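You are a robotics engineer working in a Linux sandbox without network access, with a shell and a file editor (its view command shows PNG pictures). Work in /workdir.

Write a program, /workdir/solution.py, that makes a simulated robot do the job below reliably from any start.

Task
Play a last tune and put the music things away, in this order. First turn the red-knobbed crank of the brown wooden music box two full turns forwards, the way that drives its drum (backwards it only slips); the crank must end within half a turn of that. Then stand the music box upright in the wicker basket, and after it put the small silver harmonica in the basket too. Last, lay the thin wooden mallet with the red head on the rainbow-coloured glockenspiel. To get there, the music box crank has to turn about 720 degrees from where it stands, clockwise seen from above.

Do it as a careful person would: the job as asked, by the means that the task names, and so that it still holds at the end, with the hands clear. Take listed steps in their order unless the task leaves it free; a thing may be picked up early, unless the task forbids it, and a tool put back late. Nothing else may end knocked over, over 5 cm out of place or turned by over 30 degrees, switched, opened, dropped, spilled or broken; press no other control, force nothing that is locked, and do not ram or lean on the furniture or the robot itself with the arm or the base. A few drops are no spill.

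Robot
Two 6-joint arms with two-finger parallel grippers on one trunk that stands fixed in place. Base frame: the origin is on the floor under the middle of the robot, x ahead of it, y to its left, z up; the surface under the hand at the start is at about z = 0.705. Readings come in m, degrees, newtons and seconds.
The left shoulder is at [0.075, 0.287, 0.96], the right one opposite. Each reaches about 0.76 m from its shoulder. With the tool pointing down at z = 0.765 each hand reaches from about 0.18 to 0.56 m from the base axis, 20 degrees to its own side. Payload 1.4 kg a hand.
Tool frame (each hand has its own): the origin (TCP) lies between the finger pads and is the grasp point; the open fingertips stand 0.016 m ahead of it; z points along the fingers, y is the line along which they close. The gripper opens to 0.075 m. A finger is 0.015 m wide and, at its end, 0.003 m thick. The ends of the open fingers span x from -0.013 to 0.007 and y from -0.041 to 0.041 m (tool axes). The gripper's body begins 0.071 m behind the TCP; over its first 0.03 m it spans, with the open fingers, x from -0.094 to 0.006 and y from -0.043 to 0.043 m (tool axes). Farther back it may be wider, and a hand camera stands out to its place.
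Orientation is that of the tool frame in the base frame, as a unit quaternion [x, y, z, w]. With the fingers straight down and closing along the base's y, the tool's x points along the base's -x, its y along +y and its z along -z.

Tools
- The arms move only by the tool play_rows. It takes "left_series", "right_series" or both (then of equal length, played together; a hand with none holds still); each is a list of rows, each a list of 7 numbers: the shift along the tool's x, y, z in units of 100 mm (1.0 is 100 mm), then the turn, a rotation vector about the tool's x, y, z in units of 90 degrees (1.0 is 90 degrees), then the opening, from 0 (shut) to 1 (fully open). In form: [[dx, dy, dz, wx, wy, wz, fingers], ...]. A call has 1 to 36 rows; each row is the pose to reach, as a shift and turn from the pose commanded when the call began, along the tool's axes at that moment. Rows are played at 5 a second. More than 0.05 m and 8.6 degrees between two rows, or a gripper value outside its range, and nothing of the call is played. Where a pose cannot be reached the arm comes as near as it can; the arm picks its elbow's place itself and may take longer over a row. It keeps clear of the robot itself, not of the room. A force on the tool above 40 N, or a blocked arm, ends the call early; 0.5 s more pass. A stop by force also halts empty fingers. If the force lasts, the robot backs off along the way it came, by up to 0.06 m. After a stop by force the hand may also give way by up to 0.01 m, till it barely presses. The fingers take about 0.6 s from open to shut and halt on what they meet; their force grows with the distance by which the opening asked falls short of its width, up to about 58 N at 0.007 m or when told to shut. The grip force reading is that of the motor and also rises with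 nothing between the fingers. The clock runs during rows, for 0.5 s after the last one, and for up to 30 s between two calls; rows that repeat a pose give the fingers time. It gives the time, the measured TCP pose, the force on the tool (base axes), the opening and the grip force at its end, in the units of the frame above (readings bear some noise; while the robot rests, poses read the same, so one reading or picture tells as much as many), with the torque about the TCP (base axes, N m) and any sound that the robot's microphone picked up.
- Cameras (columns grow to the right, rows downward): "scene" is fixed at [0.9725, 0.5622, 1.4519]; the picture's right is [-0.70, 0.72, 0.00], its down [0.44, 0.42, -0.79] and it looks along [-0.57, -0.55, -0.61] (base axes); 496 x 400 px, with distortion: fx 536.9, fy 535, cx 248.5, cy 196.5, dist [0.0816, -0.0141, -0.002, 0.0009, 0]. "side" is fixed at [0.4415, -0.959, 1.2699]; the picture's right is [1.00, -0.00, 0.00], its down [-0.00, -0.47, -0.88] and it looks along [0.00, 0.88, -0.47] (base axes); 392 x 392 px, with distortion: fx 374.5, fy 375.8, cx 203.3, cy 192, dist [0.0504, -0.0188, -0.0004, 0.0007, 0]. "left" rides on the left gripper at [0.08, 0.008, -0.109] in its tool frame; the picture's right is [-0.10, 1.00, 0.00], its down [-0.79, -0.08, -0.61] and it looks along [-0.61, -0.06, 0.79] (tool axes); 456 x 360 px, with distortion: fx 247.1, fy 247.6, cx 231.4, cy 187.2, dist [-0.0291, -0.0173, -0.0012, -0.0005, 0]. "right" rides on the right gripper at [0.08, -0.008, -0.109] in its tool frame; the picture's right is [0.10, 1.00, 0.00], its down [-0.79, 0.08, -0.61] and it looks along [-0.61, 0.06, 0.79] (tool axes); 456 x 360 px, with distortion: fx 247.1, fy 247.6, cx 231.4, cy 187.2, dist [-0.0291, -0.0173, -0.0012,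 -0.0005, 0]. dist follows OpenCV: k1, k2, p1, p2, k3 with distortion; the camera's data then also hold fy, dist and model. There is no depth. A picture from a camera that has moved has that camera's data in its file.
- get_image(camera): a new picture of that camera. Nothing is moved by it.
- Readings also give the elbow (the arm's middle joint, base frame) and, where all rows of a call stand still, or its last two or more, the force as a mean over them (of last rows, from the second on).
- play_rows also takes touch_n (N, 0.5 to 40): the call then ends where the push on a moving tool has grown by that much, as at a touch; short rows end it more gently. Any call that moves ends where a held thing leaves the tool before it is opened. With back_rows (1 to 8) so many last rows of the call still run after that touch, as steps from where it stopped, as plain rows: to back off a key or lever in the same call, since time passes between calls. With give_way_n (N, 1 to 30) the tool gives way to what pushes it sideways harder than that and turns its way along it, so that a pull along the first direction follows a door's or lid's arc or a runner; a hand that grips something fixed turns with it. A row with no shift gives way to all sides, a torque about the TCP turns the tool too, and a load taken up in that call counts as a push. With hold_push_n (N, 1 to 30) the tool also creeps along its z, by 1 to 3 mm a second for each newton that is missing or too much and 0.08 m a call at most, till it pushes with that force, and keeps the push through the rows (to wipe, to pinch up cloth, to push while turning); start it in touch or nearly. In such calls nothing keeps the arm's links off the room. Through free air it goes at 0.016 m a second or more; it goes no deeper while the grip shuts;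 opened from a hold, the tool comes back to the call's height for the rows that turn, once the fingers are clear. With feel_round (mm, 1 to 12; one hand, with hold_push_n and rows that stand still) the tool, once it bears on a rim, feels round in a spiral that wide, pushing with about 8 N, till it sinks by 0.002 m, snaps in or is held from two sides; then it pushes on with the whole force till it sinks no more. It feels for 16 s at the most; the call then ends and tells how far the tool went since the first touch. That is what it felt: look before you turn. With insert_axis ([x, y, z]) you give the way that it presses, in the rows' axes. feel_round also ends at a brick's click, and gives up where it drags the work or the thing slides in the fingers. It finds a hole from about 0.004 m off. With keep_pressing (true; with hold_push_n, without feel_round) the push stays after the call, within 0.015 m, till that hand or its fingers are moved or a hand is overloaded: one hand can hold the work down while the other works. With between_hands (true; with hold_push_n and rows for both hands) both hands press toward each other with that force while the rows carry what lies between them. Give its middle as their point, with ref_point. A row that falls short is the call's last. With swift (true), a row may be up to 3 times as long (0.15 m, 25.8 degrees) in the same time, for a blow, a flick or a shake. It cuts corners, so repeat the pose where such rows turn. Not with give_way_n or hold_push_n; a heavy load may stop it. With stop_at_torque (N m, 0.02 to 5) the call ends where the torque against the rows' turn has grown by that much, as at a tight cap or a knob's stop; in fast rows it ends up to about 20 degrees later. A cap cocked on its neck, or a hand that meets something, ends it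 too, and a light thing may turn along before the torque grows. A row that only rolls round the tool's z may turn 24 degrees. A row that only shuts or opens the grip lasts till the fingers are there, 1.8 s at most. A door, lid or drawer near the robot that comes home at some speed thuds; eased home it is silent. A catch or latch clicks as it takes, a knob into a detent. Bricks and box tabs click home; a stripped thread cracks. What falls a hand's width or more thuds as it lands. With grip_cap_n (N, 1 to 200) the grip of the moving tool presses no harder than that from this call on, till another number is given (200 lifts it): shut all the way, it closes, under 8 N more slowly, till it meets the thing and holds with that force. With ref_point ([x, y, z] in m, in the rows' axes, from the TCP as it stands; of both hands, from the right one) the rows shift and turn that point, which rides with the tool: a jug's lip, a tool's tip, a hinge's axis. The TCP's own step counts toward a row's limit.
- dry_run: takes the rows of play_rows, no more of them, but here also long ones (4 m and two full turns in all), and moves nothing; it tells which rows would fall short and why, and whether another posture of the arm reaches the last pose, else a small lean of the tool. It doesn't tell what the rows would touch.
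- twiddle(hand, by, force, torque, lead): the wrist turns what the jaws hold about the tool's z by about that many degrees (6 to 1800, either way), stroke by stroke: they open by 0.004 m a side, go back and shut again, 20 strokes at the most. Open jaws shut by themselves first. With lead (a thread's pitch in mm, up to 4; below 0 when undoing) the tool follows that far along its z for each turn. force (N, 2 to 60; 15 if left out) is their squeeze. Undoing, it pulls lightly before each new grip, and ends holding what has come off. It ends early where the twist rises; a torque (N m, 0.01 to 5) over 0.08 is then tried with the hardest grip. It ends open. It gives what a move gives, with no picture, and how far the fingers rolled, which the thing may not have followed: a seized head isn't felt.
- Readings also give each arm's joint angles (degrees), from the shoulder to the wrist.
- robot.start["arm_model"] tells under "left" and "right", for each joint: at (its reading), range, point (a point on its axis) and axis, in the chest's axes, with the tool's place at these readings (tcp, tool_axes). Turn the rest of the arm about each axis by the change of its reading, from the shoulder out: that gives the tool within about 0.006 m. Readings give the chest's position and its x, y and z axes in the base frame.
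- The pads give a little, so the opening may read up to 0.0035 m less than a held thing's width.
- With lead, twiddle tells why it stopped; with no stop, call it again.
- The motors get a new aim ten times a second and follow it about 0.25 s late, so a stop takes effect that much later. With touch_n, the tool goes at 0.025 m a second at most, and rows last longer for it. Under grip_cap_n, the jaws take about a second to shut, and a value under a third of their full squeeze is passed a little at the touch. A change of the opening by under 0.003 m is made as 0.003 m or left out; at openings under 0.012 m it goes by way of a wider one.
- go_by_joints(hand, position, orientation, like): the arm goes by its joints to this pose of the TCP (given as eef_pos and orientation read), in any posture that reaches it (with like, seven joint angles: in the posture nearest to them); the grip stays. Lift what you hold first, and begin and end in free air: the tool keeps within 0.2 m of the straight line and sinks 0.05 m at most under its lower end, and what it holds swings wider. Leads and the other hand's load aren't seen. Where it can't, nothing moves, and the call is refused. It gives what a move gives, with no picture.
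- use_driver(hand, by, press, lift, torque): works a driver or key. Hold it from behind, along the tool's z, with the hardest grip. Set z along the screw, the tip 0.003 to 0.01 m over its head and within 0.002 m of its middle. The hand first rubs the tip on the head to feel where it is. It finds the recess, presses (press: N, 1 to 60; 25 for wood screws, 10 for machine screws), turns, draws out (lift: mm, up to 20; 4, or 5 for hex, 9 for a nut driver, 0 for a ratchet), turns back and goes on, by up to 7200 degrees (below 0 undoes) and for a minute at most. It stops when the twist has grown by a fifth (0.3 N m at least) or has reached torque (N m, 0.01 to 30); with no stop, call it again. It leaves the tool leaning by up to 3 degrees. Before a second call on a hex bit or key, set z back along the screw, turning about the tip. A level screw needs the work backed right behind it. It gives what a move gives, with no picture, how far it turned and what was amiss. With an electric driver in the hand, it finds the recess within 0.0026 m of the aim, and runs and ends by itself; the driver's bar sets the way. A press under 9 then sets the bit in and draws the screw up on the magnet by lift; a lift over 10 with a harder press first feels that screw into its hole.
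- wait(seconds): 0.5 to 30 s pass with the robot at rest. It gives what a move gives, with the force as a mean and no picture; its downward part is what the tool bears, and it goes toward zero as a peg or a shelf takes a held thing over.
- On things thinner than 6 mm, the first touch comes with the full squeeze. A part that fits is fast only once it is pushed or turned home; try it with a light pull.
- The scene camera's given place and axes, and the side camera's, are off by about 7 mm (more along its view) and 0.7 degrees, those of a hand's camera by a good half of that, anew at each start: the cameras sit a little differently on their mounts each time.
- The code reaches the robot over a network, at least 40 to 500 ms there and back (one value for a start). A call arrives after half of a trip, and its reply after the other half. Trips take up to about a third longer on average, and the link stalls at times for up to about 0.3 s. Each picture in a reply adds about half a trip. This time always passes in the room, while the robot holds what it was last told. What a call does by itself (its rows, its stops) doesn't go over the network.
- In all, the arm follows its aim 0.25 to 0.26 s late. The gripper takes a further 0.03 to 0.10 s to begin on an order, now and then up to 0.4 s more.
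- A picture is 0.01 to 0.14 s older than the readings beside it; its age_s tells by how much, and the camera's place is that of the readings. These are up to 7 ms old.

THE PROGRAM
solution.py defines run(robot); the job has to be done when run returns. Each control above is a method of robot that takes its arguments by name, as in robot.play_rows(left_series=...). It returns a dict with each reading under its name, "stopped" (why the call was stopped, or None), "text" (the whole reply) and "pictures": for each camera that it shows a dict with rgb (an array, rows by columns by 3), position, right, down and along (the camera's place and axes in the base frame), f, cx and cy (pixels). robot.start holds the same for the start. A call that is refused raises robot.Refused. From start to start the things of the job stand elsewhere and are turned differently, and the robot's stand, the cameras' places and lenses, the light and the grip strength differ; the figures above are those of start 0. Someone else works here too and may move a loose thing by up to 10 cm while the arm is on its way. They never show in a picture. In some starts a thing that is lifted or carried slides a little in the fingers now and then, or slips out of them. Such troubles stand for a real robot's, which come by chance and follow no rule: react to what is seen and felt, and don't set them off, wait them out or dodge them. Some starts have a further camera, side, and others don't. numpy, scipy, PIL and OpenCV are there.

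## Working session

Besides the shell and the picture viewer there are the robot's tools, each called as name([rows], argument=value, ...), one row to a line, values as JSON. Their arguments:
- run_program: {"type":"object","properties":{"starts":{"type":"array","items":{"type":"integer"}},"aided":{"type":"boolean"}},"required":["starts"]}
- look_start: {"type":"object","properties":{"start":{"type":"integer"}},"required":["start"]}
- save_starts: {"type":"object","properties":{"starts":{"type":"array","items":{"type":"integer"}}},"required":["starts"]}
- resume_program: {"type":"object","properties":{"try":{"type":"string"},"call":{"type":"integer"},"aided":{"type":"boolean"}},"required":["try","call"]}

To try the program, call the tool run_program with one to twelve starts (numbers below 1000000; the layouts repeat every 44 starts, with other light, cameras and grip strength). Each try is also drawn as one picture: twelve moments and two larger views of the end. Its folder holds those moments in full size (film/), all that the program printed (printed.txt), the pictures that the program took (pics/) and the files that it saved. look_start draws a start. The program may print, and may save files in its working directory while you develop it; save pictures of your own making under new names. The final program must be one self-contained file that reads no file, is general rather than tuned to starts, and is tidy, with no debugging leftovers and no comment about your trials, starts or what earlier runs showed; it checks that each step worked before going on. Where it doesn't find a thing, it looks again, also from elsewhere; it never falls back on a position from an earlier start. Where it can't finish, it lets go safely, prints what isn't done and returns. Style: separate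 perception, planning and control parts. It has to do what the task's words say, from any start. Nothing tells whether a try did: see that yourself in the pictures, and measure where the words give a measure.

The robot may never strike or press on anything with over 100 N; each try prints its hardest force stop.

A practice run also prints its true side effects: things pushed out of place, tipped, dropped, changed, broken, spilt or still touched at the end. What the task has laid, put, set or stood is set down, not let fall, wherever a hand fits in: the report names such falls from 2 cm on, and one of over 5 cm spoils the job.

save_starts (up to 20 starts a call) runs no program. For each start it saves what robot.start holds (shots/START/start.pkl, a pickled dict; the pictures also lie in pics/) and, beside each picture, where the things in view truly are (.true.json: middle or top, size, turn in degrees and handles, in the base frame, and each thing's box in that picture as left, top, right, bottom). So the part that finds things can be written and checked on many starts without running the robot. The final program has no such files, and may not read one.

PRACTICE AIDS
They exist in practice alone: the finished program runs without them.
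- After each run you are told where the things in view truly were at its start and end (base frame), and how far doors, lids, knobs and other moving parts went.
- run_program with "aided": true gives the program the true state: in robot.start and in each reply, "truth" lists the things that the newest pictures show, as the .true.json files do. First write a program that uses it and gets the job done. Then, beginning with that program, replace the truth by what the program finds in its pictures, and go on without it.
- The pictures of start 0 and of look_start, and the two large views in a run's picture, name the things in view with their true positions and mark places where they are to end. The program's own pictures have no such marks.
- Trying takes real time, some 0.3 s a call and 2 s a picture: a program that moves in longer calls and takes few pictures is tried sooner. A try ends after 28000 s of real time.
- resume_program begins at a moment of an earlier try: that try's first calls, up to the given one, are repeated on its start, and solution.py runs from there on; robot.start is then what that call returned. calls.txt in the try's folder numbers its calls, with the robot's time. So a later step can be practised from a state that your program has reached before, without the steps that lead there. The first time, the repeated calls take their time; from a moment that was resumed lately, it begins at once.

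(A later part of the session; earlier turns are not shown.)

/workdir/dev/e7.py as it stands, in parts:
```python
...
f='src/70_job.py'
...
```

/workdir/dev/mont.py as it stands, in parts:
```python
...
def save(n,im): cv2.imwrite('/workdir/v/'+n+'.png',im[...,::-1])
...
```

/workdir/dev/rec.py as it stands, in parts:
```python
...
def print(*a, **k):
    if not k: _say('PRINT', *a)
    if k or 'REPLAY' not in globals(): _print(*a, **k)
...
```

run_program(starts=[134906,345003,536925,546685,688636,911775,117622,937066,244130,948273,640226,661673])

```text
start 134906: the program ran to its end; ended at 205 s after 127 calls; force stops 0; side effects: none; picture: runs/033_start134906/film.png
truly, at the start (base frame, m): music box crank middle [0.45, 0.228, 0.812], turned to -0.0 degrees (shut 0.0, open 360.0); music box middle [0.463, 0.17, 0.744], turned 92.0 degrees; basket top [0.6, 0.435, 0.713], turned 0.0 degrees; harmonica middle [0.375, 0.489, 0.715], turned 78.0 degrees; wicker basket middle [0.6, 0.435, 0.77], turned 0.0 degrees; glockenspiel mallet middle [0.421, -0.153, 0.713], turned -74.0 degrees; toy glockenspiel middle [0.56, -0.105, 0.718], turned -90.0 degrees; middle birch drawer middle [0.481, -0.328, 0.591], slid to 0.0 (shut 0.0, open 0.304); music box drum middle [0.452, 0.163, 0.769], turned to 0.0 degrees (shut 0.0, open 360.0); green hexagon block middle [0.708, -0.164, 0.724], turned -39.0 degrees; yellow triangle block middle [0.735, -0.108, 0.724], turned -56.0 degrees; blue cylinder block middle [0.708, -0.058, 0.724], turned -73.0 degrees
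truly, at the end (base frame, m): music box crank middle [0.478, 0.434, 0.82], turned to 710.9 degrees (shut 0.0, open 360.0); music box middle [0.536, 0.451, 0.752], turned -179.0 degrees; basket top [0.6, 0.435, 0.713], turned 0.0 degrees; harmonica middle [0.674, 0.4, 0.723], turned 15.0 degrees; wicker basket middle [0.6, 0.435, 0.77], turned 0.0 degrees; glockenspiel mallet middle [0.559, -0.086, 0.738], turned -90.0 degrees; toy glockenspiel middle [0.56, -0.105, 0.718], turned -90.0 degrees; music box drum middle [0.543, 0.44, 0.777], turned to 39.6 degrees (shut 0.0, open 360.0)
truly, parts that move: music box crank turns from 0 (shut) to 360 (open) degrees: -0 at the start, -0 to 711.9 on the way, 710.9 at the end; middle birch drawer slides from 0 (shut) to 304 (open) mm: 0 at the start, 0 to 0 on the way, 0 at the end; music box drum turns from 0 (shut) to 360 (open) degrees: 0 at the start, 0 to 39.6 on the way, 39.6 at the end; left birch drawer slides from 0 (shut) to 304 (open) mm: 0 at the start, 0 to 0 on the way, 0 at the end; top grey drawer slides from 0 (shut) to 296 (open) mm: 0 at the start, 0 to 0 on the way, 0 at the end; middle grey drawer slides from 0 (shut) to 296 (open) mm: 0 at the start, 0 to 0 on the way, 0 at the end; shape sorter lid turns from 0 (shut) to 115 (open) degrees: -0 at the start, -0 to -0 on the way, -0 at the end

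start 345003: the program ran to its end; ended at 350 s after 192 calls; force stops 0; side effects: none; picture: runs/033_start345003/film.png
truly, at the start (base frame, m): music box crank middle [0.578, -0.012, 0.812], turned to -0.0 degrees (shut 0.0, open 360.0); music box middle [0.589, -0.07, 0.744], turned 90.0 degrees; basket top [0.739, 0.312, 0.713], turned -151.0 degrees; harmonica middle [0.424, 0.121, 0.715], turned 164.0 degrees; wicker basket middle [0.739, 0.312, 0.77], turned -151.0 degrees; glockenspiel mallet middle [0.433, -0.246, 0.713], turned -69.0 degrees; toy glockenspiel middle [0.609, -0.29, 0.718], turned -90.0 degrees; music box drum middle [0.578, -0.077, 0.769], turned to 0.0 degrees (shut 0.0, open 360.0)
truly, at the end (base frame, m): music box crank middle [0.796, 0.35, 0.82], turned to 720.4 degrees (shut 0.0, open 360.0); music box middle [0.742, 0.325, 0.752], turned 15.0 degrees; harmonica middle [0.654, 0.25, 0.723], turned -74.0 degrees; wicker basket middle [0.723, 0.305, 0.77], turned -150.0 degrees; glockenspiel mallet middle [0.613, -0.272, 0.738], turned -90.0 degrees; toy glockenspiel middle [0.609, -0.29, 0.718], turned -90.0 degrees
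truly, parts that move: music box crank turns from 0 (shut) to 360 (open) degrees: -0 at the start, -0 to 720.4 on the way, 720.4 at the end; music box drum turns from 0 (shut) to 360 (open) degrees: 0 at the start, 0 to 40 on the way, 40 at the end; left birch drawer slides from 0 (shut) to 304 (open) mm: 0 at the start, 0 to 0 on the way, 0 at the end; middle birch drawer slides from 0 (shut) to 304 (open) mm: 0 at the start, 0 to 0 on the way, 0 at the end; shape sorter lid turns from 0 (shut) to 115 (open) degrees: -0 at the start, -0 to -0 on the way, -0 at the end; small spray bottle trigger turns from 0 (shut) to 20 (open) degrees: -0 at the start, -0 to -0 on the way, -0 at the end

start 536925: the program ran to its end; ended at 236 s after 130 calls; force stops 0; side effects: none; picture: runs/033_start536925/film.png
truly, at the start (base frame, m): music box crank middle [0.494, 0.17, 0.812], turned to -0.0 degrees (shut 0.0, open 360.0); music box middle [0.445, 0.204, 0.744], turned -46.0 degrees; basket top [0.55, 0.48, 0.713], turned 0.0 degrees; harmonica middle [0.303, 0.351, 0.715], turned 83.0 degrees; wicker basket middle [0.55, 0.48, 0.77], turned 0.0 degrees; glockenspiel mallet middle [0.334, -0.141, 0.713], turned 78.0 degrees; toy glockenspiel middle [0.501, -0.131, 0.718], turned 118.0 degrees; music box drum middle [0.448, 0.217, 0.769], turned to 0.0 degrees (shut 0.0, open 360.0); green hexagon block middle [0.658, -0.119, 0.724], turned -39.0 degrees; yellow triangle block middle [0.685, -0.063, 0.724], turned -56.0 degrees; blue cylinder block middle [0.658, -0.013, 0.724], turned -73.0 degrees
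truly, at the end (base frame, m): music box crank middle [0.454, 0.535, 0.82], turned to 712.5 degrees (shut 0.0, open 360.0); music box middle [0.47, 0.477, 0.752], turned 91.0 degrees; basket top [0.55, 0.48, 0.713], turned 0.0 degrees; harmonica middle [0.634, 0.466, 0.723], turned -45.0 degrees; wicker basket middle [0.55, 0.48, 0.77], turned 0.0 degrees; glockenspiel mallet middle [0.51, -0.149, 0.738], turned 117.0 degrees; toy glockenspiel middle [0.501, -0.131, 0.718], turned 118.0 degrees; music box drum middle [0.459, 0.47, 0.777], turned to 39.9 degrees (shut 0.0, open 360.0)
truly, parts that move: music box crank turns from 0 (shut) to 360 (open) degrees: -0 at the start, -2.5 to 717.5 on the way, 712.5 at the end; music box drum turns from 0 (shut) to 360 (open) degrees: 0 at the start, 0 to 39.9 on the way, 39.9 at the end; left birch drawer slides from 0 (shut) to 304 (open) mm: 0 at the start, 0 to 0 on the way, 0 at the end; top grey drawer slides from 0 (shut) to 296 (open) mm: 0 at the start, 0 to 0 on the way, 0 at the end; shape sorter lid turns from 0 (shut) to 115 (open) degrees: -0 at the start, -0 to -0 on the way, -0 at the end

start 546685: the program ran to its end; ended at 298 s after 156 calls; force stops 0; side effects: none; picture: runs/033_start546685/film.png
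truly, at the start (base frame, m): music box crank middle [0.364, 0.065, 0.812], turned to -0.0 degrees (shut 0.0, open 360.0); music box middle [0.389, 0.011, 0.744], turned 104.0 degrees; basket top [0.606, 0.326, 0.713], turned 163.0 degrees; harmonica middle [0.245, 0.319, 0.715], turned 85.0 degrees; wicker basket middle [0.606, 0.326, 0.77], turned 163.0 degrees; glockenspiel mallet middle [0.297, -0.151, 0.713], turned -89.0 degrees; toy glockenspiel middle [0.456, -0.218, 0.718], turned -105.0 degrees; green hexagon block middle [0.608, -0.243, 0.724], turned -39.0 degrees; middle birch drawer middle [0.381, -0.278, 0.591], slid to 0.0 (shut 0.0, open 0.304); yellow triangle block middle [0.635, -0.187, 0.724], turned -56.0 degrees; blue cylinder block middle [0.608, -0.137, 0.724], turned -73.0 degrees; music box drum middle [0.38, 0.001, 0.769], turned to 0.0 degrees (shut 0.0, open 360.0); red cube block middle [0.63, -0.084, 0.721], turned -90.0 degrees; blue stacking ring middle [0.585, -0.014, 0.714], turned -90.0 degrees; shape sorter lid middle [0.763, -0.159, 0.794], turned to -0.0 degrees (shut 0.0, open 115.0); shape sorter box middle [0.765, -0.159, 0.747], turned -90.0 degrees
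truly, at the end (base frame, m): music box crank middle [0.493, 0.359, 0.82], turned to 705.9 degrees (shut 0.0, open 360.0); music box middle [0.553, 0.359, 0.752], turned 163.0 degrees; harmonica middle [0.691, 0.329, 0.723], turned 25.0 degrees; wicker basket middle [0.606, 0.326, 0.77], turned 163.0 degrees; glockenspiel mallet middle [0.457, -0.198, 0.738], turned -105.0 degrees; toy glockenspiel middle [0.457, -0.218, 0.718], turned -105.0 degrees; sponge middle [0.535, -0.685, 0.721]
truly, parts that move: music box crank turns from 0 (shut) to 360 (open) degrees: -0 at the start, -0 to 715 on the way, 705.9 at the end; middle birch drawer slides from 0 (shut) to 304 (open) mm: 0 at the start, 0 to 0 on the way, 0 at the end; music box drum turns from 0 (shut) to 360 (open) degrees: 0 at the start, 0 to 39.8 on the way, 39.8 at the end; shape sorter lid turns from 0 (shut) to 115 (open) degrees: -0 at the start, -0 to -0 on the way, -0 at the end; left birch drawer slides from 0 (shut) to 304 (open) mm: 0 at the start, 0 to 0 on the way, 0 at the end; top grey drawer slides from 0 (shut) to 296 (open) mm: 0 at the start, 0 to 0 on the way, 0 at the end
Trying again: the left arm was stopped in row 7 (left hand): the held thing left the tool; the commanded pose is now the measured one.
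Trying again: the harmonica left the fingers.

start 688636: the program ran to its end; ended at 285 s after 178 calls; force stops 0; side effects: none; picture: runs/033_start688636/film.png
truly, at the start (base frame, m): music box crank middle [0.437, -0.301, 0.812], turned to -0.0 degrees (shut 0.0, open 360.0); music box middle [0.489, -0.272, 0.744], turned -162.0 degrees; basket top [0.566, 0.197, 0.713], turned 177.0 degrees; harmonica middle [0.393, -0.116, 0.715], turned 19.0 degrees; wicker basket middle [0.566, 0.197, 0.77], turned 177.0 degrees; glockenspiel mallet middle [0.319, -0.415, 0.713], turned 118.0 degrees; toy glockenspiel middle [0.473, -0.47, 0.718], turned -82.0 degrees; music box drum middle [0.499, -0.28, 0.769], turned to 0.0 degrees (shut 0.0, open 360.0)
truly, at the end (base frame, m): music box crank middle [0.458, 0.274, 0.82], turned to 708.0 degrees (shut 0.0, open 360.0); music box middle [0.473, 0.216, 0.752], turned 88.0 degrees; basket top [0.552, 0.209, 0.713], turned 178.0 degrees; harmonica middle [0.596, 0.2, 0.723], turned -148.0 degrees; wicker basket middle [0.552, 0.209, 0.77], turned 178.0 degrees; glockenspiel mallet middle [0.479, -0.488, 0.738], turned 101.0 degrees; toy glockenspiel middle [0.473, -0.47, 0.718], turned -82.0 degrees
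truly, parts that move: music box crank turns from 0 (shut) to 360 (open) degrees: -0 at the start, -0 to 719.7 on the way, 708 at the end; music box drum turns from 0 (shut) to 360 (open) degrees: 0 at the start, 0 to 40 on the way, 40 at the end; middle birch drawer slides from 0 (shut) to 304 (open) mm: 0 at the start, 0 to 0 on the way, 0 at the end; shape sorter lid turns from 0 (shut) to 115 (open) degrees: -0 at the start, -0 to -0 on the way, -0 at the end; left birch drawer slides from 0 (shut) to 304 (open) mm: 0 at the start, 0 to 0 on the way, 0 at the end
Trying again: the music box is not where it was.

start 911775: the program ran to its end; ended at 343 s after 179 calls; force stops 0; side effects: none; picture: runs/033_start911775/film.png
truly, at the start (base frame, m): music box crank middle [0.433, -0.29, 0.812], turned to -0.0 degrees (shut 0.0, open 360.0); music box middle [0.46, -0.237, 0.744], turned -127.0 degrees; basket top [0.585, 0.253, 0.713], turned -15.0 degrees; harmonica middle [0.266, -0.02, 0.715], turned 159.0 degrees; wicker basket middle [0.585, 0.253, 0.77], turned -15.0 degrees; glockenspiel mallet middle [0.272, -0.329, 0.713], turned 134.0 degrees; toy glockenspiel middle [0.444, -0.452, 0.718], turned -81.0 degrees; music box drum middle [0.473, -0.238, 0.769], turned to 0.0 degrees (shut 0.0, open 360.0); blue stacking ring middle [0.585, -0.207, 0.714], turned -90.0 degrees; blue cylinder block middle [0.608, -0.33, 0.724], turned -73.0 degrees; red cube block middle [0.63, -0.277, 0.721], turned -90.0 degrees; yellow triangle block middle [0.635, -0.38, 0.724], turned -56.0 degrees
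truly, at the end (base frame, m): music box crank middle [0.504, 0.34, 0.82], turned to 712.4 degrees (shut 0.0, open 360.0); music box middle [0.505, 0.28, 0.752], turned 76.0 degrees; basket top [0.585, 0.253, 0.713], turned -15.0 degrees; harmonica middle [0.609, 0.263, 0.723], turned 76.0 degrees; wicker basket middle [0.585, 0.253, 0.77], turned -15.0 degrees; glockenspiel mallet middle [0.447, -0.471, 0.738], turned 100.0 degrees; toy glockenspiel middle [0.444, -0.452, 0.718], turned -81.0 degrees
truly, parts that move: music box crank turns from 0 (shut) to 360 (open) degrees: -0 at the start, -0 to 718.9 on the way, 712.4 at the end; music box drum turns from 0 (shut) to 360 (open) degrees: 0 at the start, 0 to 42.4 on the way, 42.4 at the end; shape sorter lid turns from 0 (shut) to 115 (open) degrees: -0 at the start, -0 to -0 on the way, -0 at the end; left birch drawer slides from 0 (shut) to 304 (open) mm: 0 at the start, 0 to 0 on the way, 0 at the end; middle birch drawer slides from 0 (shut) to 304 (open) mm: 0 at the start, 0 to 0 on the way, 0 at the end; right birch drawer slides from 0 (shut) to 304 (open) mm: 0 at the start, 0 to 0 on the way, 0 at the end
Trying again: the left arm was stopped in row 7 (left hand): the held thing left the tool; the commanded pose is now the measured one.
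Trying again: the music box left the fingers.

start 117622: the program ran to its end; ended at 477 s after 257 calls; force stops 0; side effects: none; picture: runs/033_start117622/film.png
truly, at the start (base frame, m): music box crank middle [0.609, 0.038, 0.812], turned to -0.0 degrees (shut 0.0, open 360.0); music box middle [0.62, -0.02, 0.744], turned 90.0 degrees; basket top [0.686, 0.371, 0.713], turned 96.0 degrees; harmonica middle [0.35, 0.222, 0.715], turned -68.0 degrees; wicker basket middle [0.686, 0.371, 0.77], turned 96.0 degrees; glockenspiel mallet middle [0.418, -0.268, 0.713], turned 130.0 degrees; toy glockenspiel middle [0.64, -0.24, 0.718], turned -90.0 degrees; music box drum middle [0.609, -0.027, 0.769], turned to 0.0 degrees (shut 0.0, open 360.0); left birch drawer middle [0.381, 0.144, 0.591], slid to 0.0 (shut 0.0, open 0.304)
truly, at the end (base frame, m): music box crank middle [0.613, 0.284, 0.82], turned to 712.1 degrees (shut 0.0, open 360.0); music box middle [0.67, 0.303, 0.752], turned -176.0 degrees; basket top [0.678, 0.373, 0.713], turned 94.0 degrees; harmonica middle [0.658, 0.418, 0.723], turned 107.0 degrees; wicker basket middle [0.678, 0.373, 0.77], turned 94.0 degrees; glockenspiel mallet middle [0.643, -0.254, 0.738], turned 91.0 degrees; toy glockenspiel middle [0.64, -0.24, 0.718], turned -90.0 degrees; sponge middle [0.535, -0.685, 0.721]
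truly, parts that move: music box crank turns from 0 (shut) to 360 (open) degrees: -0 at the start, -0 to 727.6 on the way, 712.1 at the end; music box drum turns from 0 (shut) to 360 (open) degrees: 0 at the start, 0 to 41.2 on the way, 41.2 at the end; left birch drawer slides from 0 (shut) to 304 (open) mm: 0 at the start, 0 to 0 on the way, 0 at the end; shape sorter lid turns from 0 (shut) to 115 (open) degrees: -0 at the start, -0 to -0 on the way, -0 at the end; middle birch drawer slides from 0 (shut) to 304 (open) mm: 0 at the start, 0 to 0 on the way, 0 at the end
Trying again: the left arm was stopped in row 5 (left hand): the held thing left the tool; the commanded pose is now the measured one.
Trying again: the music box left the fingers.
Trying again: the left arm was stopped in row 6 (left hand): the held thing left the tool; the commanded pose is now the measured one.
Trying again: the music box left the fingers.
Trying again: the left arm was stopped in row 10 (left hand): the held thing left the tool; the commanded pose is now the measured one.
Trying again: the harmonica left the fingers.

start 937066: the program ran to its end; ended at 220 s after 125 calls; force stops 0; side effects: none; picture: runs/033_start937066/film.png
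truly, at the start (base frame, m): music box crank middle [0.482, 0.005, 0.812], turned to -0.0 degrees (shut 0.0, open 360.0); music box middle [0.43, 0.033, 0.744], turned -39.0 degrees; basket top [0.666, 0.332, 0.713], turned 11.0 degrees; harmonica middle [0.289, 0.208, 0.715], turned -79.0 degrees; wicker basket middle [0.666, 0.332, 0.77], turned 11.0 degrees; glockenspiel mallet middle [0.383, -0.176, 0.713], turned 73.0 degrees; toy glockenspiel middle [0.524, -0.182, 0.718], turned -80.0 degrees; middle birch drawer middle [0.431, -0.328, 0.591], slid to 0.0 (shut 0.0, open 0.304); green hexagon block middle [0.658, -0.228, 0.724], turned -39.0 degrees; music box drum middle [0.431, 0.046, 0.769], turned to 0.0 degrees (shut 0.0, open 360.0); yellow triangle block middle [0.685, -0.172, 0.724], turned -56.0 degrees; blue cylinder block middle [0.658, -0.122, 0.724], turned -73.0 degrees; red cube block middle [0.68, -0.069, 0.721], turned -90.0 degrees; blue stacking ring middle [0.635, 0.001, 0.714], turned -90.0 degrees
truly, at the end (base frame, m): music box crank middle [0.591, 0.261, 0.82], turned to 725.3 degrees (shut 0.0, open 360.0); music box middle [0.572, 0.316, 0.752], turned -79.0 degrees; basket top [0.666, 0.332, 0.713], turned 11.0 degrees; harmonica middle [0.678, 0.357, 0.723], turned -22.0 degrees; wicker basket middle [0.666, 0.332, 0.77], turned 11.0 degrees; glockenspiel mallet middle [0.521, -0.165, 0.738], turned -82.0 degrees; toy glockenspiel middle [0.524, -0.182, 0.718], turned -80.0 degrees
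truly, parts that move: music box crank turns from 0 (shut) to 360 (open) degrees: -0 at the start, -0 to 725.4 on the way, 725.3 at the end; middle birch drawer slides from 0 (shut) to 304 (open) mm: 0 at the start, 0 to 0 on the way, 0 at the end; music box drum turns from 0 (shut) to 360 (open) degrees: 0 at the start, 0 to 40.5 on the way, 40.5 at the end; left birch drawer slides from 0 (shut) to 304 (open) mm: 0 at the start, 0 to 0 on the way, 0 at the end; shape sorter lid turns from 0 (shut) to 115 (open) degrees: -0 at the start, -0 to -0 on the way, -0 at the end

start 244130: the program ran to its end; ended at 256 s after 138 calls; force stops 0; side effects: none; picture: runs/033_start244130/film.png
truly, at the start (base frame, m): music box crank middle [0.5, 0.099, 0.812], turned to -0.0 degrees (shut 0.0, open 360.0); music box middle [0.453, 0.136, 0.744], turned -49.0 degrees; basket top [0.5, 0.439, 0.713], turned 0.0 degrees; harmonica middle [0.23, 0.424, 0.715], turned 78.0 degrees; wicker basket middle [0.5, 0.439, 0.77], turned 0.0 degrees; glockenspiel mallet middle [0.299, -0.075, 0.713], turned 41.0 degrees; toy glockenspiel middle [0.46, -0.101, 0.718], turned -90.0 degrees; green hexagon block middle [0.608, -0.16, 0.724], turned -39.0 degrees; yellow triangle block middle [0.635, -0.104, 0.724], turned -56.0 degrees; music box drum middle [0.457, 0.149, 0.769], turned to 0.0 degrees (shut 0.0, open 360.0); blue cylinder block middle [0.608, -0.054, 0.724], turned -73.0 degrees; red cube block middle [0.63, -0.001, 0.721], turned -90.0 degrees; shape sorter lid middle [0.763, -0.076, 0.794], turned to -0.0 degrees (shut 0.0, open 115.0); blue stacking ring middle [0.585, 0.069, 0.714], turned -90.0 degrees
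truly, at the end (base frame, m): music box crank middle [0.414, 0.504, 0.82], turned to 722.5 degrees (shut 0.0, open 360.0); music box middle [0.424, 0.446, 0.752], turned 90.0 degrees; basket top [0.5, 0.439, 0.713], turned 0.0 degrees; harmonica middle [0.54, 0.46, 0.723], turned -3.0 degrees; wicker basket middle [0.5, 0.439, 0.77], turned 0.0 degrees; glockenspiel mallet middle [0.456, -0.122, 0.738], turned 89.0 degrees; toy glockenspiel middle [0.46, -0.101, 0.718], turned -90.0 degrees; music box drum middle [0.413, 0.439, 0.777], turned to 40.2 degrees (shut 0.0, open 360.0)
truly, parts that move: music box crank turns from 0 (shut) to 360 (open) degrees: -0 at the start, -0 to 723.1 on the way, 722.5 at the end; music box drum turns from 0 (shut) to 360 (open) degrees: 0 at the start, 0 to 40.2 on the way, 40.2 at the end; shape sorter lid turns from 0 (shut) to 115 (open) degrees: -0 at the start, -0 to -0 on the way, -0 at the end; left birch drawer slides from 0 (shut) to 304 (open) mm: 0 at the start, 0 to 0 on the way, 0 at the end; top grey drawer slides from 0 (shut) to 296 (open) mm: 0 at the start, 0 to 0 on the way, 0 at the end; middle grey drawer slides from 0 (shut) to 296 (open) mm: 0 at the start, 0 to 0 on the way, 0 at the end
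Trying again: the left arm was stopped in row 6 (left hand): the held thing left the tool; the commanded pose is now the measured one.
Trying again: the music box left the fingers.

start 948273: the program ran to its end; ended at 258 s after 133 calls; force stops 0; side effects: none; picture: runs/033_start948273/film.png
truly, at the start (base frame, m): music box crank middle [0.364, 0.065, 0.812], turned to -0.0 degrees (shut 0.0, open 360.0); music box middle [0.389, 0.011, 0.744], turned 104.0 degrees; basket top [0.606, 0.326, 0.713], turned 163.0 degrees; harmonica middle [0.245, 0.319, 0.715], turned 85.0 degrees; wicker basket middle [0.606, 0.326, 0.77], turned 163.0 degrees; glockenspiel mallet middle [0.297, -0.151, 0.713], turned -89.0 degrees; toy glockenspiel middle [0.456, -0.218, 0.718], turned -105.0 degrees; green hexagon block middle [0.608, -0.243, 0.724], turned -39.0 degrees; middle birch drawer middle [0.381, -0.278, 0.591], slid to 0.0 (shut 0.0, open 0.304); yellow triangle block middle [0.635, -0.187, 0.724], turned -56.0 degrees; blue cylinder block middle [0.608, -0.137, 0.724], turned -73.0 degrees; music box drum middle [0.38, 0.001, 0.769], turned to 0.0 degrees (shut 0.0, open 360.0); red cube block middle [0.63, -0.084, 0.721], turned -90.0 degrees; blue stacking ring middle [0.585, -0.014, 0.714], turned -90.0 degrees; shape sorter lid middle [0.763, -0.159, 0.794], turned to -0.0 degrees (shut 0.0, open 115.0); shape sorter box middle [0.765, -0.159, 0.747], turned -90.0 degrees
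truly, at the end (base frame, m): music box crank middle [0.49, 0.359, 0.82], turned to 716.0 degrees (shut 0.0, open 360.0); music box middle [0.549, 0.356, 0.752], turned 164.0 degrees; basket top [0.606, 0.326, 0.713], turned 163.0 degrees; harmonica middle [0.666, 0.272, 0.723], turned 177.0 degrees; wicker basket middle [0.606, 0.326, 0.77], turned 163.0 degrees; glockenspiel mallet middle [0.452, -0.234, 0.738], turned 75.0 degrees; toy glockenspiel middle [0.456, -0.218, 0.718], turned -105.0 degrees
truly, parts that move: music box crank turns from 0 (shut) to 360 (open) degrees: -0 at the start, -0 to 716.8 on the way, 716 at the end; middle birch drawer slides from 0 (shut) to 304 (open) mm: 0 at the start, 0 to 0 on the way, 0 at the end; music box drum turns from 0 (shut) to 360 (open) degrees: 0 at the start, 0 to 39.8 on the way, 39.8 at the end; shape sorter lid turns from 0 (shut) to 115 (open) degrees: -0 at the start, -0 to -0 on the way, -0 at the end; left birch drawer slides from 0 (shut) to 304 (open) mm: 0 at the start, 0 to 0 on the way, 0 at the end

start 640226: the program ran to its end; ended at 320 s after 190 calls; force stops 0; side effects: none; picture: runs/033_start640226/film.png
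truly, at the start (base frame, m): music box crank middle [0.503, 0.032, 0.812], turned to -0.0 degrees (shut 0.0, open 360.0); music box middle [0.489, 0.09, 0.744], turned -88.0 degrees; basket top [0.639, 0.363, 0.713], turned -90.0 degrees; harmonica middle [0.387, 0.305, 0.715], turned 15.0 degrees; wicker basket middle [0.639, 0.363, 0.77], turned -90.0 degrees; glockenspiel mallet middle [0.441, -0.122, 0.713], turned -81.0 degrees; toy glockenspiel middle [0.545, -0.151, 0.718], turned 91.0 degrees; middle birch drawer middle [0.481, -0.328, 0.591], slid to 0.0 (shut 0.0, open 0.304); music box drum middle [0.5, 0.097, 0.769], turned to 0.0 degrees (shut 0.0, open 360.0); green hexagon block middle [0.708, -0.186, 0.724], turned -39.0 degrees; yellow triangle block middle [0.735, -0.13, 0.724], turned -56.0 degrees; blue cylinder block middle [0.708, -0.08, 0.724], turned -73.0 degrees
truly, at the end (base frame, m): music box crank middle [0.56, 0.258, 0.82], turned to 707.9 degrees (shut 0.0, open 360.0); music box middle [0.617, 0.275, 0.752], turned 180.0 degrees; basket top [0.639, 0.363, 0.713], turned -90.0 degrees; harmonica middle [0.604, 0.428, 0.727], turned 89.0 degrees; wicker basket middle [0.639, 0.363, 0.77], turned -90.0 degrees; glockenspiel mallet middle [0.538, -0.169, 0.738], turned 91.0 degrees; toy glockenspiel middle [0.545, -0.151, 0.718], turned 91.0 degrees
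truly, parts that move: music box crank turns from 0 (shut) to 360 (open) degrees: -0 at the start, -0 to 726.7 on the way, 707.9 at the end; middle birch drawer slides from 0 (shut) to 304 (open) mm: 0 at the start, 0 to 0 on the way, 0 at the end; music box drum turns from 0 (shut) to 360 (open) degrees: 0 at the start, 0 to 40.4 on the way, 40.4 at the end; left birch drawer slides from 0 (shut) to 304 (open) mm: 0 at the start, 0 to 0 on the way, 0 at the end; shape sorter lid turns from 0 (shut) to 115 (open) degrees: -0 at the start, -0 to -0 on the way, -0 at the end; top grey drawer slides from 0 (shut) to 296 (open) mm: 0 at the start, 0 to 0 on the way, 0 at the end; middle grey drawer slides from 0 (shut) to 296 (open) mm: 0 at the start, 0 to 0 on the way, 0 at the end
Trying again: the music box is not where it was.
Trying again: the left arm was stopped in row 7 (left hand): the held thing left the tool; the commanded pose is now the measured one.
Trying again: the harmonica left the fingers.
Trying again: the left arm was stopped in row 6 (left hand): the held thing left the tool; the commanded pose is now the measured one.
Trying again: the harmonica left the fingers.

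start 661673: the program ran to its end; ended at 549 s after 250 calls; force stops 0; side effects: none; picture: runs/033_start661673/film.png
truly, at the start (base frame, m): music box crank middle [0.624, 0.038, 0.812], turned to -0.0 degrees (shut 0.0, open 360.0); music box middle [0.635, -0.02, 0.744], turned 90.0 degrees; basket top [0.82, 0.282, 0.713], turned -26.0 degrees; harmonica middle [0.374, 0.313, 0.715], turned 146.0 degrees; wicker basket middle [0.82, 0.282, 0.77], turned -26.0 degrees; glockenspiel mallet middle [0.511, -0.15, 0.713], turned 70.0 degrees; toy glockenspiel middle [0.655, -0.24, 0.718], turned -90.0 degrees; middle birch drawer middle [0.481, -0.278, 0.591], slid to 0.0 (shut 0.0, open 0.304); music box drum middle [0.624, -0.027, 0.769], turned to 0.0 degrees (shut 0.0, open 360.0); green hexagon block middle [0.803, -0.299, 0.724], turned -39.0 degrees
truly, at the end (base frame, m): music box crank middle [0.879, 0.249, 0.82], turned to 713.3 degrees (shut 0.0, open 360.0); music box middle [0.819, 0.25, 0.752], turned -15.0 degrees; basket top [0.801, 0.279, 0.713], turned -31.0 degrees; harmonica middle [0.727, 0.365, 0.723], turned -107.0 degrees; wicker basket middle [0.801, 0.279, 0.77], turned -31.0 degrees; glockenspiel mallet middle [0.662, -0.222, 0.738], turned -91.0 degrees; toy glockenspiel middle [0.655, -0.24, 0.718], turned -90.0 degrees
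truly, parts that move: music box crank turns from 0 (shut) to 360 (open) degrees: -0 at the start, -1.3 to 715.7 on the way, 713.3 at the end; middle birch drawer slides from 0 (shut) to 304 (open) mm: 0 at the start, 0 to 0 on the way, 0 at the end; music box drum turns from 0 (shut) to 360 (open) degrees: 0 at the start, 0 to 39.8 on the way, 39.8 at the end; left birch drawer slides from 0 (shut) to 304 (open) mm: 0 at the start, 0 to 0 on the way, 0 at the end; shape sorter lid turns from 0 (shut) to 115 (open) degrees: -0 at the start, -0 to -0 on the way, -0 at the end
Trying again: the left arm was stopped in row 6 (left hand): the held thing left the tool; the commanded pose is now the measured one.
Trying again: the music box left the fingers.
```

```bash
cd /workdir/dev; python - <<'E'
import numpy as np
from PIL import Image,ImageDraw
# start: basket at start, basket at end, box, harmonica, glockenspiel, mallet (x, y, turn), copied from the run's report
D={134906:((.6,.435,0),(.6,.435,0),(.536,.451),(.674,.4),(.56,-.105,-90),(.559,-.086)),
345003:((.739,.312,-151),(.723,.305,-150),(.742,.325),(.654,.25),(.609,-.29,-90),(.613,-.272)),
536925:((.55,.48,0),(.55,.48,0),(.47,.477),(.634,.466),(.501,-.131,118),(.51,-.149)),
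546685:((.606,.326,163),(.606,.326,163),(.553,.359),(.691,.329),(.457,-.218,-105),(.457,-.198)),
688636:((.566,.197,177),(.552,.209,178),(.473,.216),(.596,.2),(.473,-.47,-82),(.479,-.488)),
911775:((.585,.253,-15),(.585,.253,-15),(.505,.28),(.609,.263),(.444,-.452,-81),(.447,-.471)),
117622:((.686,.371,96),(.678,.373,94),(.67,.303),(.658,.418),(.64,-.24,-90),(.643,-.254)),
937066:((.666,.332,11),(.666,.332,11),(.572,.316),(.678,.357),(.524,-.182,-80),(.521,-.165)),
244130:((.5,.439,0),(.5,.439,0),(.424,.446),(.54,.46),(.46,-.101,-90),(.456,-.122)),
948273:((.606,.326,163),(.606,.326,163),(.549,.356),(.666,.272),(.456,-.218,-105),(.452,-.234)),
640226:((.639,.363,-90),(.639,.363,-90),(.617,.275),(.604,.428),(.545,-.151,91),(.538,-.169)),
661673:((.82,.282,-26),(.801,.279,-31),(.819,.25),(.727,.365),(.655,-.24,-90),(.662,-.222))}
def loc(f,p):
    a=np.radians(f[2]);d=np.subtract(p,f[:2]);return (np.array([[np.cos(a),np.sin(a)],[-np.sin(a),np.cos(a)]])@d*1000).round().astype(int).tolist()
sheet=Image.new('RGB',(4*400,3*323))
for i,(s,(b0,b,bx,h,g,m)) in enumerate(D.items()):
    print(s,'basket moved %.0f mm %d deg'%(1000*np.hypot(b[0]-b0[0],b[1]-b0[1]),b[2]-b0[2]),'box',loc(b,bx),'harmonica',loc(b,h),'mallet',loc(g,m))
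    import glob;f=sorted(glob.glob(f'../runs/033_start{s}/film/*'));im=Image.open([x for x in f if x.endswith(('png','jpg'))][-1]).convert('RGB').resize((400,323));ImageDraw.Draw(im).text((4,4),str(s),fill='yellow');sheet.paste(im,(i%4*400,i//4*323))
print([x.split('/')[-1] for x in f]);sheet.save('v/ends033.png')
E
md5sum ../solution.py ../runs/033_start661673/solution.py
```

```text
134906 basket moved 0 mm 0 deg box [-64, 16] harmonica [74, -35] mallet [-19, -1]
345003 basket moved 17 mm 1 deg box [-26, -8] harmonica [87, 13] mallet [-18, 4]
536925 basket moved 0 mm 0 deg box [-80, -3] harmonica [84, -14] mallet [-20, 1]
546685 basket moved 0 mm 0 deg box [60, -16] harmonica [-80, -28] mallet [-19, -5]
688636 basket moved 18 mm 1 deg box [79, -4] harmonica [-44, 7] mallet [19, 3]
911775 basket moved 0 mm 0 deg box [-84, 5] harmonica [21, 16] mallet [19, 0]
117622 basket moved 8 mm -2 deg box [-69, 13] harmonica [46, 17] mallet [14, 3]
937066 basket moved 0 mm 0 deg box [-95, 2] harmonica [17, 22] mallet [-17, 0]
244130 basket moved 0 mm 0 deg box [-76, 7] harmonica [40, 21] mallet [21, -4]
948273 basket moved 0 mm 0 deg box [63, -12] harmonica [-73, 34] mallet [16, 0]
640226 basket moved 0 mm 0 deg box [88, -22] harmonica [-65, -35] mallet [-18, 7]
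661673 basket moved 19 mm -5 deg box [30, -16] harmonica [-108, 36] mallet [-18, 7]
['00_0s.png', '01_38s.png', '02_66s.png', '03_140s.png', '04_195s.png', '05_259s.png', '06_327s.png', '07_394s.png', '08_439s.png', '09_482s.png', '10_521s.png', '11_549s.png']
6febd65344f82802b03447eb3dcda8d8  ../solution.py
6febd65344f82802b03447eb3dcda8d8  ../runs/033_start661673/solution.pyTraceback (most recent call last):
  File "<stdin>", line 22, in <module>
    fp = builtins.open(filename, "w+b")
FileNotFoundError: [Errno 2] No such file or directory: 'v/ends033.png'
```

View /workdir/dev/v/ends033.png

```text
The path /workdir/dev/v/ends033.png does not exist. Please provide a valid path.
```

View /workdir/runs/033_start640226/film.png

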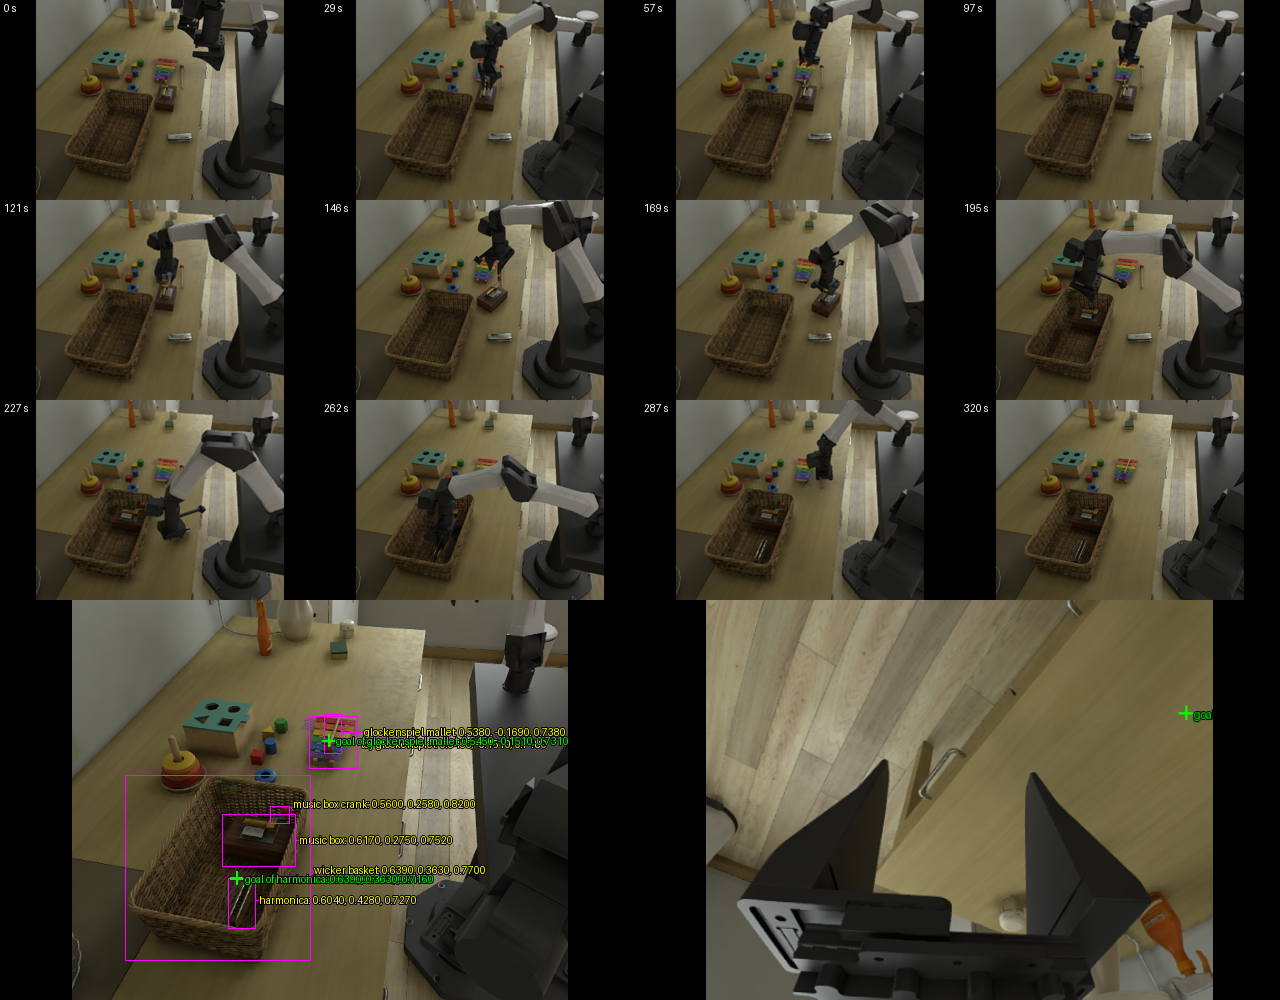

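```bash
cd /workdir; mkdir -p v; python - <<'E'
import glob
from PIL import Image,ImageDraw
sheet=Image.new('RGB',(4*400,3*323))
for i,d in enumerate(sorted(glob.glob('runs/033_start*'))):
    im=Image.open(sorted(glob.glob(d+'/film/*.png'))[-1]).convert('RGB').resize((400,323));ImageDraw.Draw(im).text((4,4),d[14:],fill='yellow');sheet.paste(im,(i%4*400,i//4*323))
sheet.save('v/ends033.png')
E
grep -c "left the fingers" runs/033_*/printed.txt; grep -lE "Not done|could not" runs/033_*/printed.txt; grep -l "passed its limit" runs/02[1-9]_*/printed.txt runs/03*/printed.txt
```

```text
runs/033_start117622/printed.txt:3
runs/033_start134906/printed.txt:0
runs/033_start244130/printed.txt:1
runs/033_start345003/printed.txt:0
runs/033_start536925/printed.txt:0
runs/033_start546685/printed.txt:1
runs/033_start640226/printed.txt:2
runs/033_start661673/printed.txt:1
runs/033_start688636/printed.txt:0
runs/033_start911775/printed.txt:1
runs/033_start937066/printed.txt:0
runs/033_start948273/printed.txt:0
runs/023_start1044/printed.txt
runs/030_start2232/printed.txt
runs/031_start2235/printed.txt
```

View /workdir/v/ends033.png

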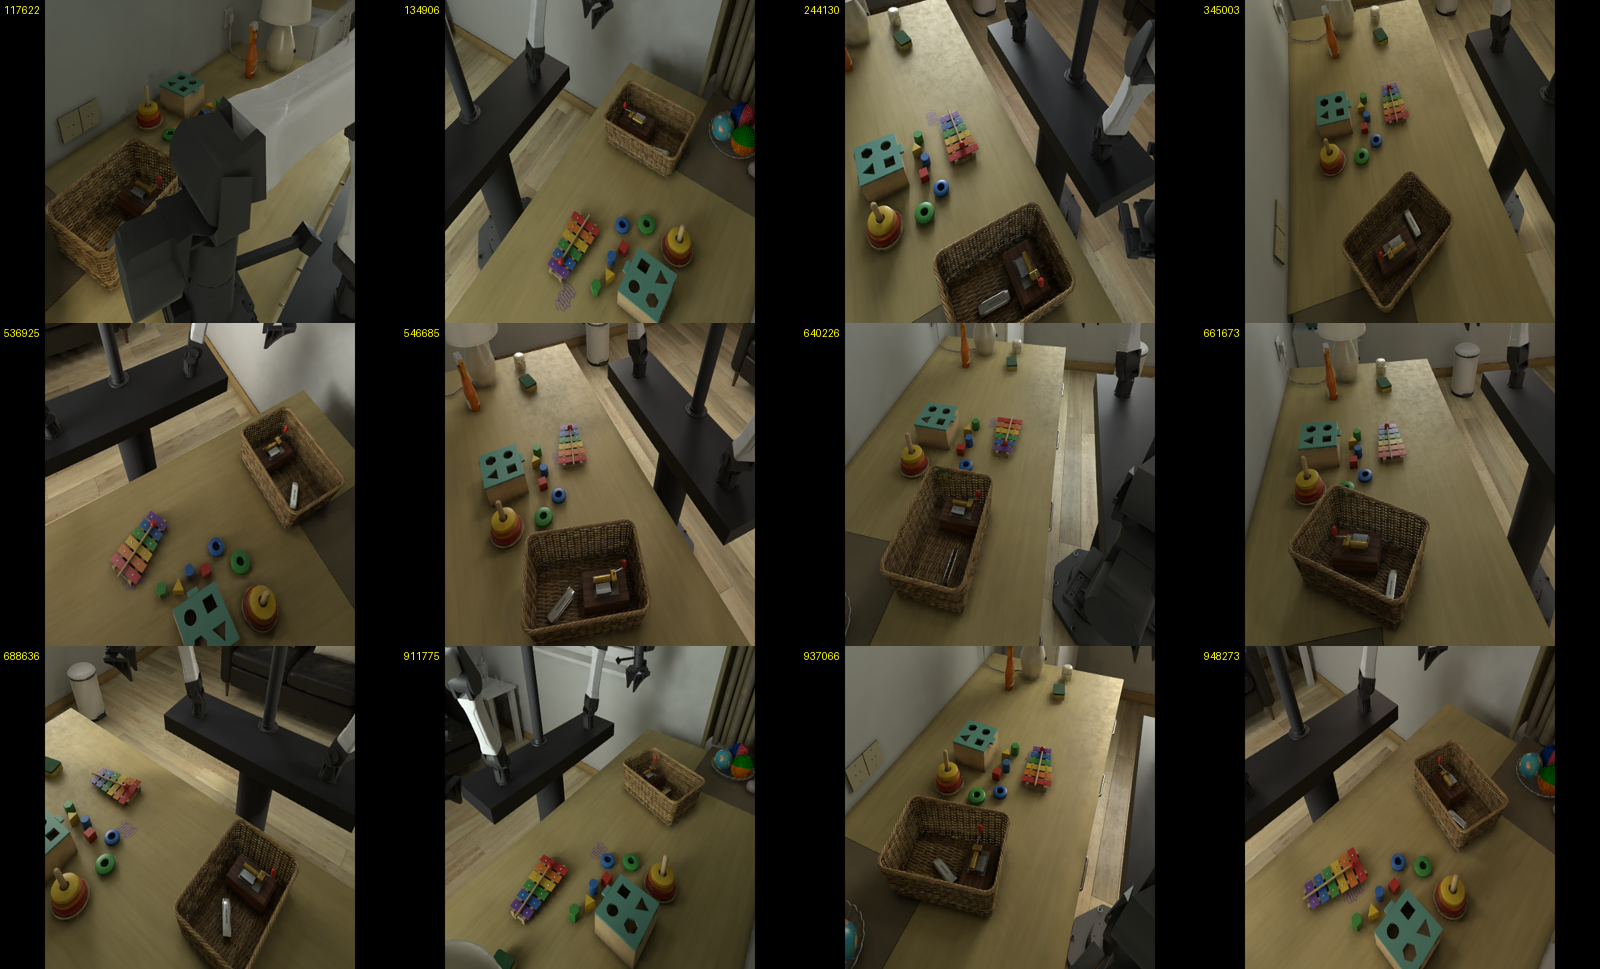

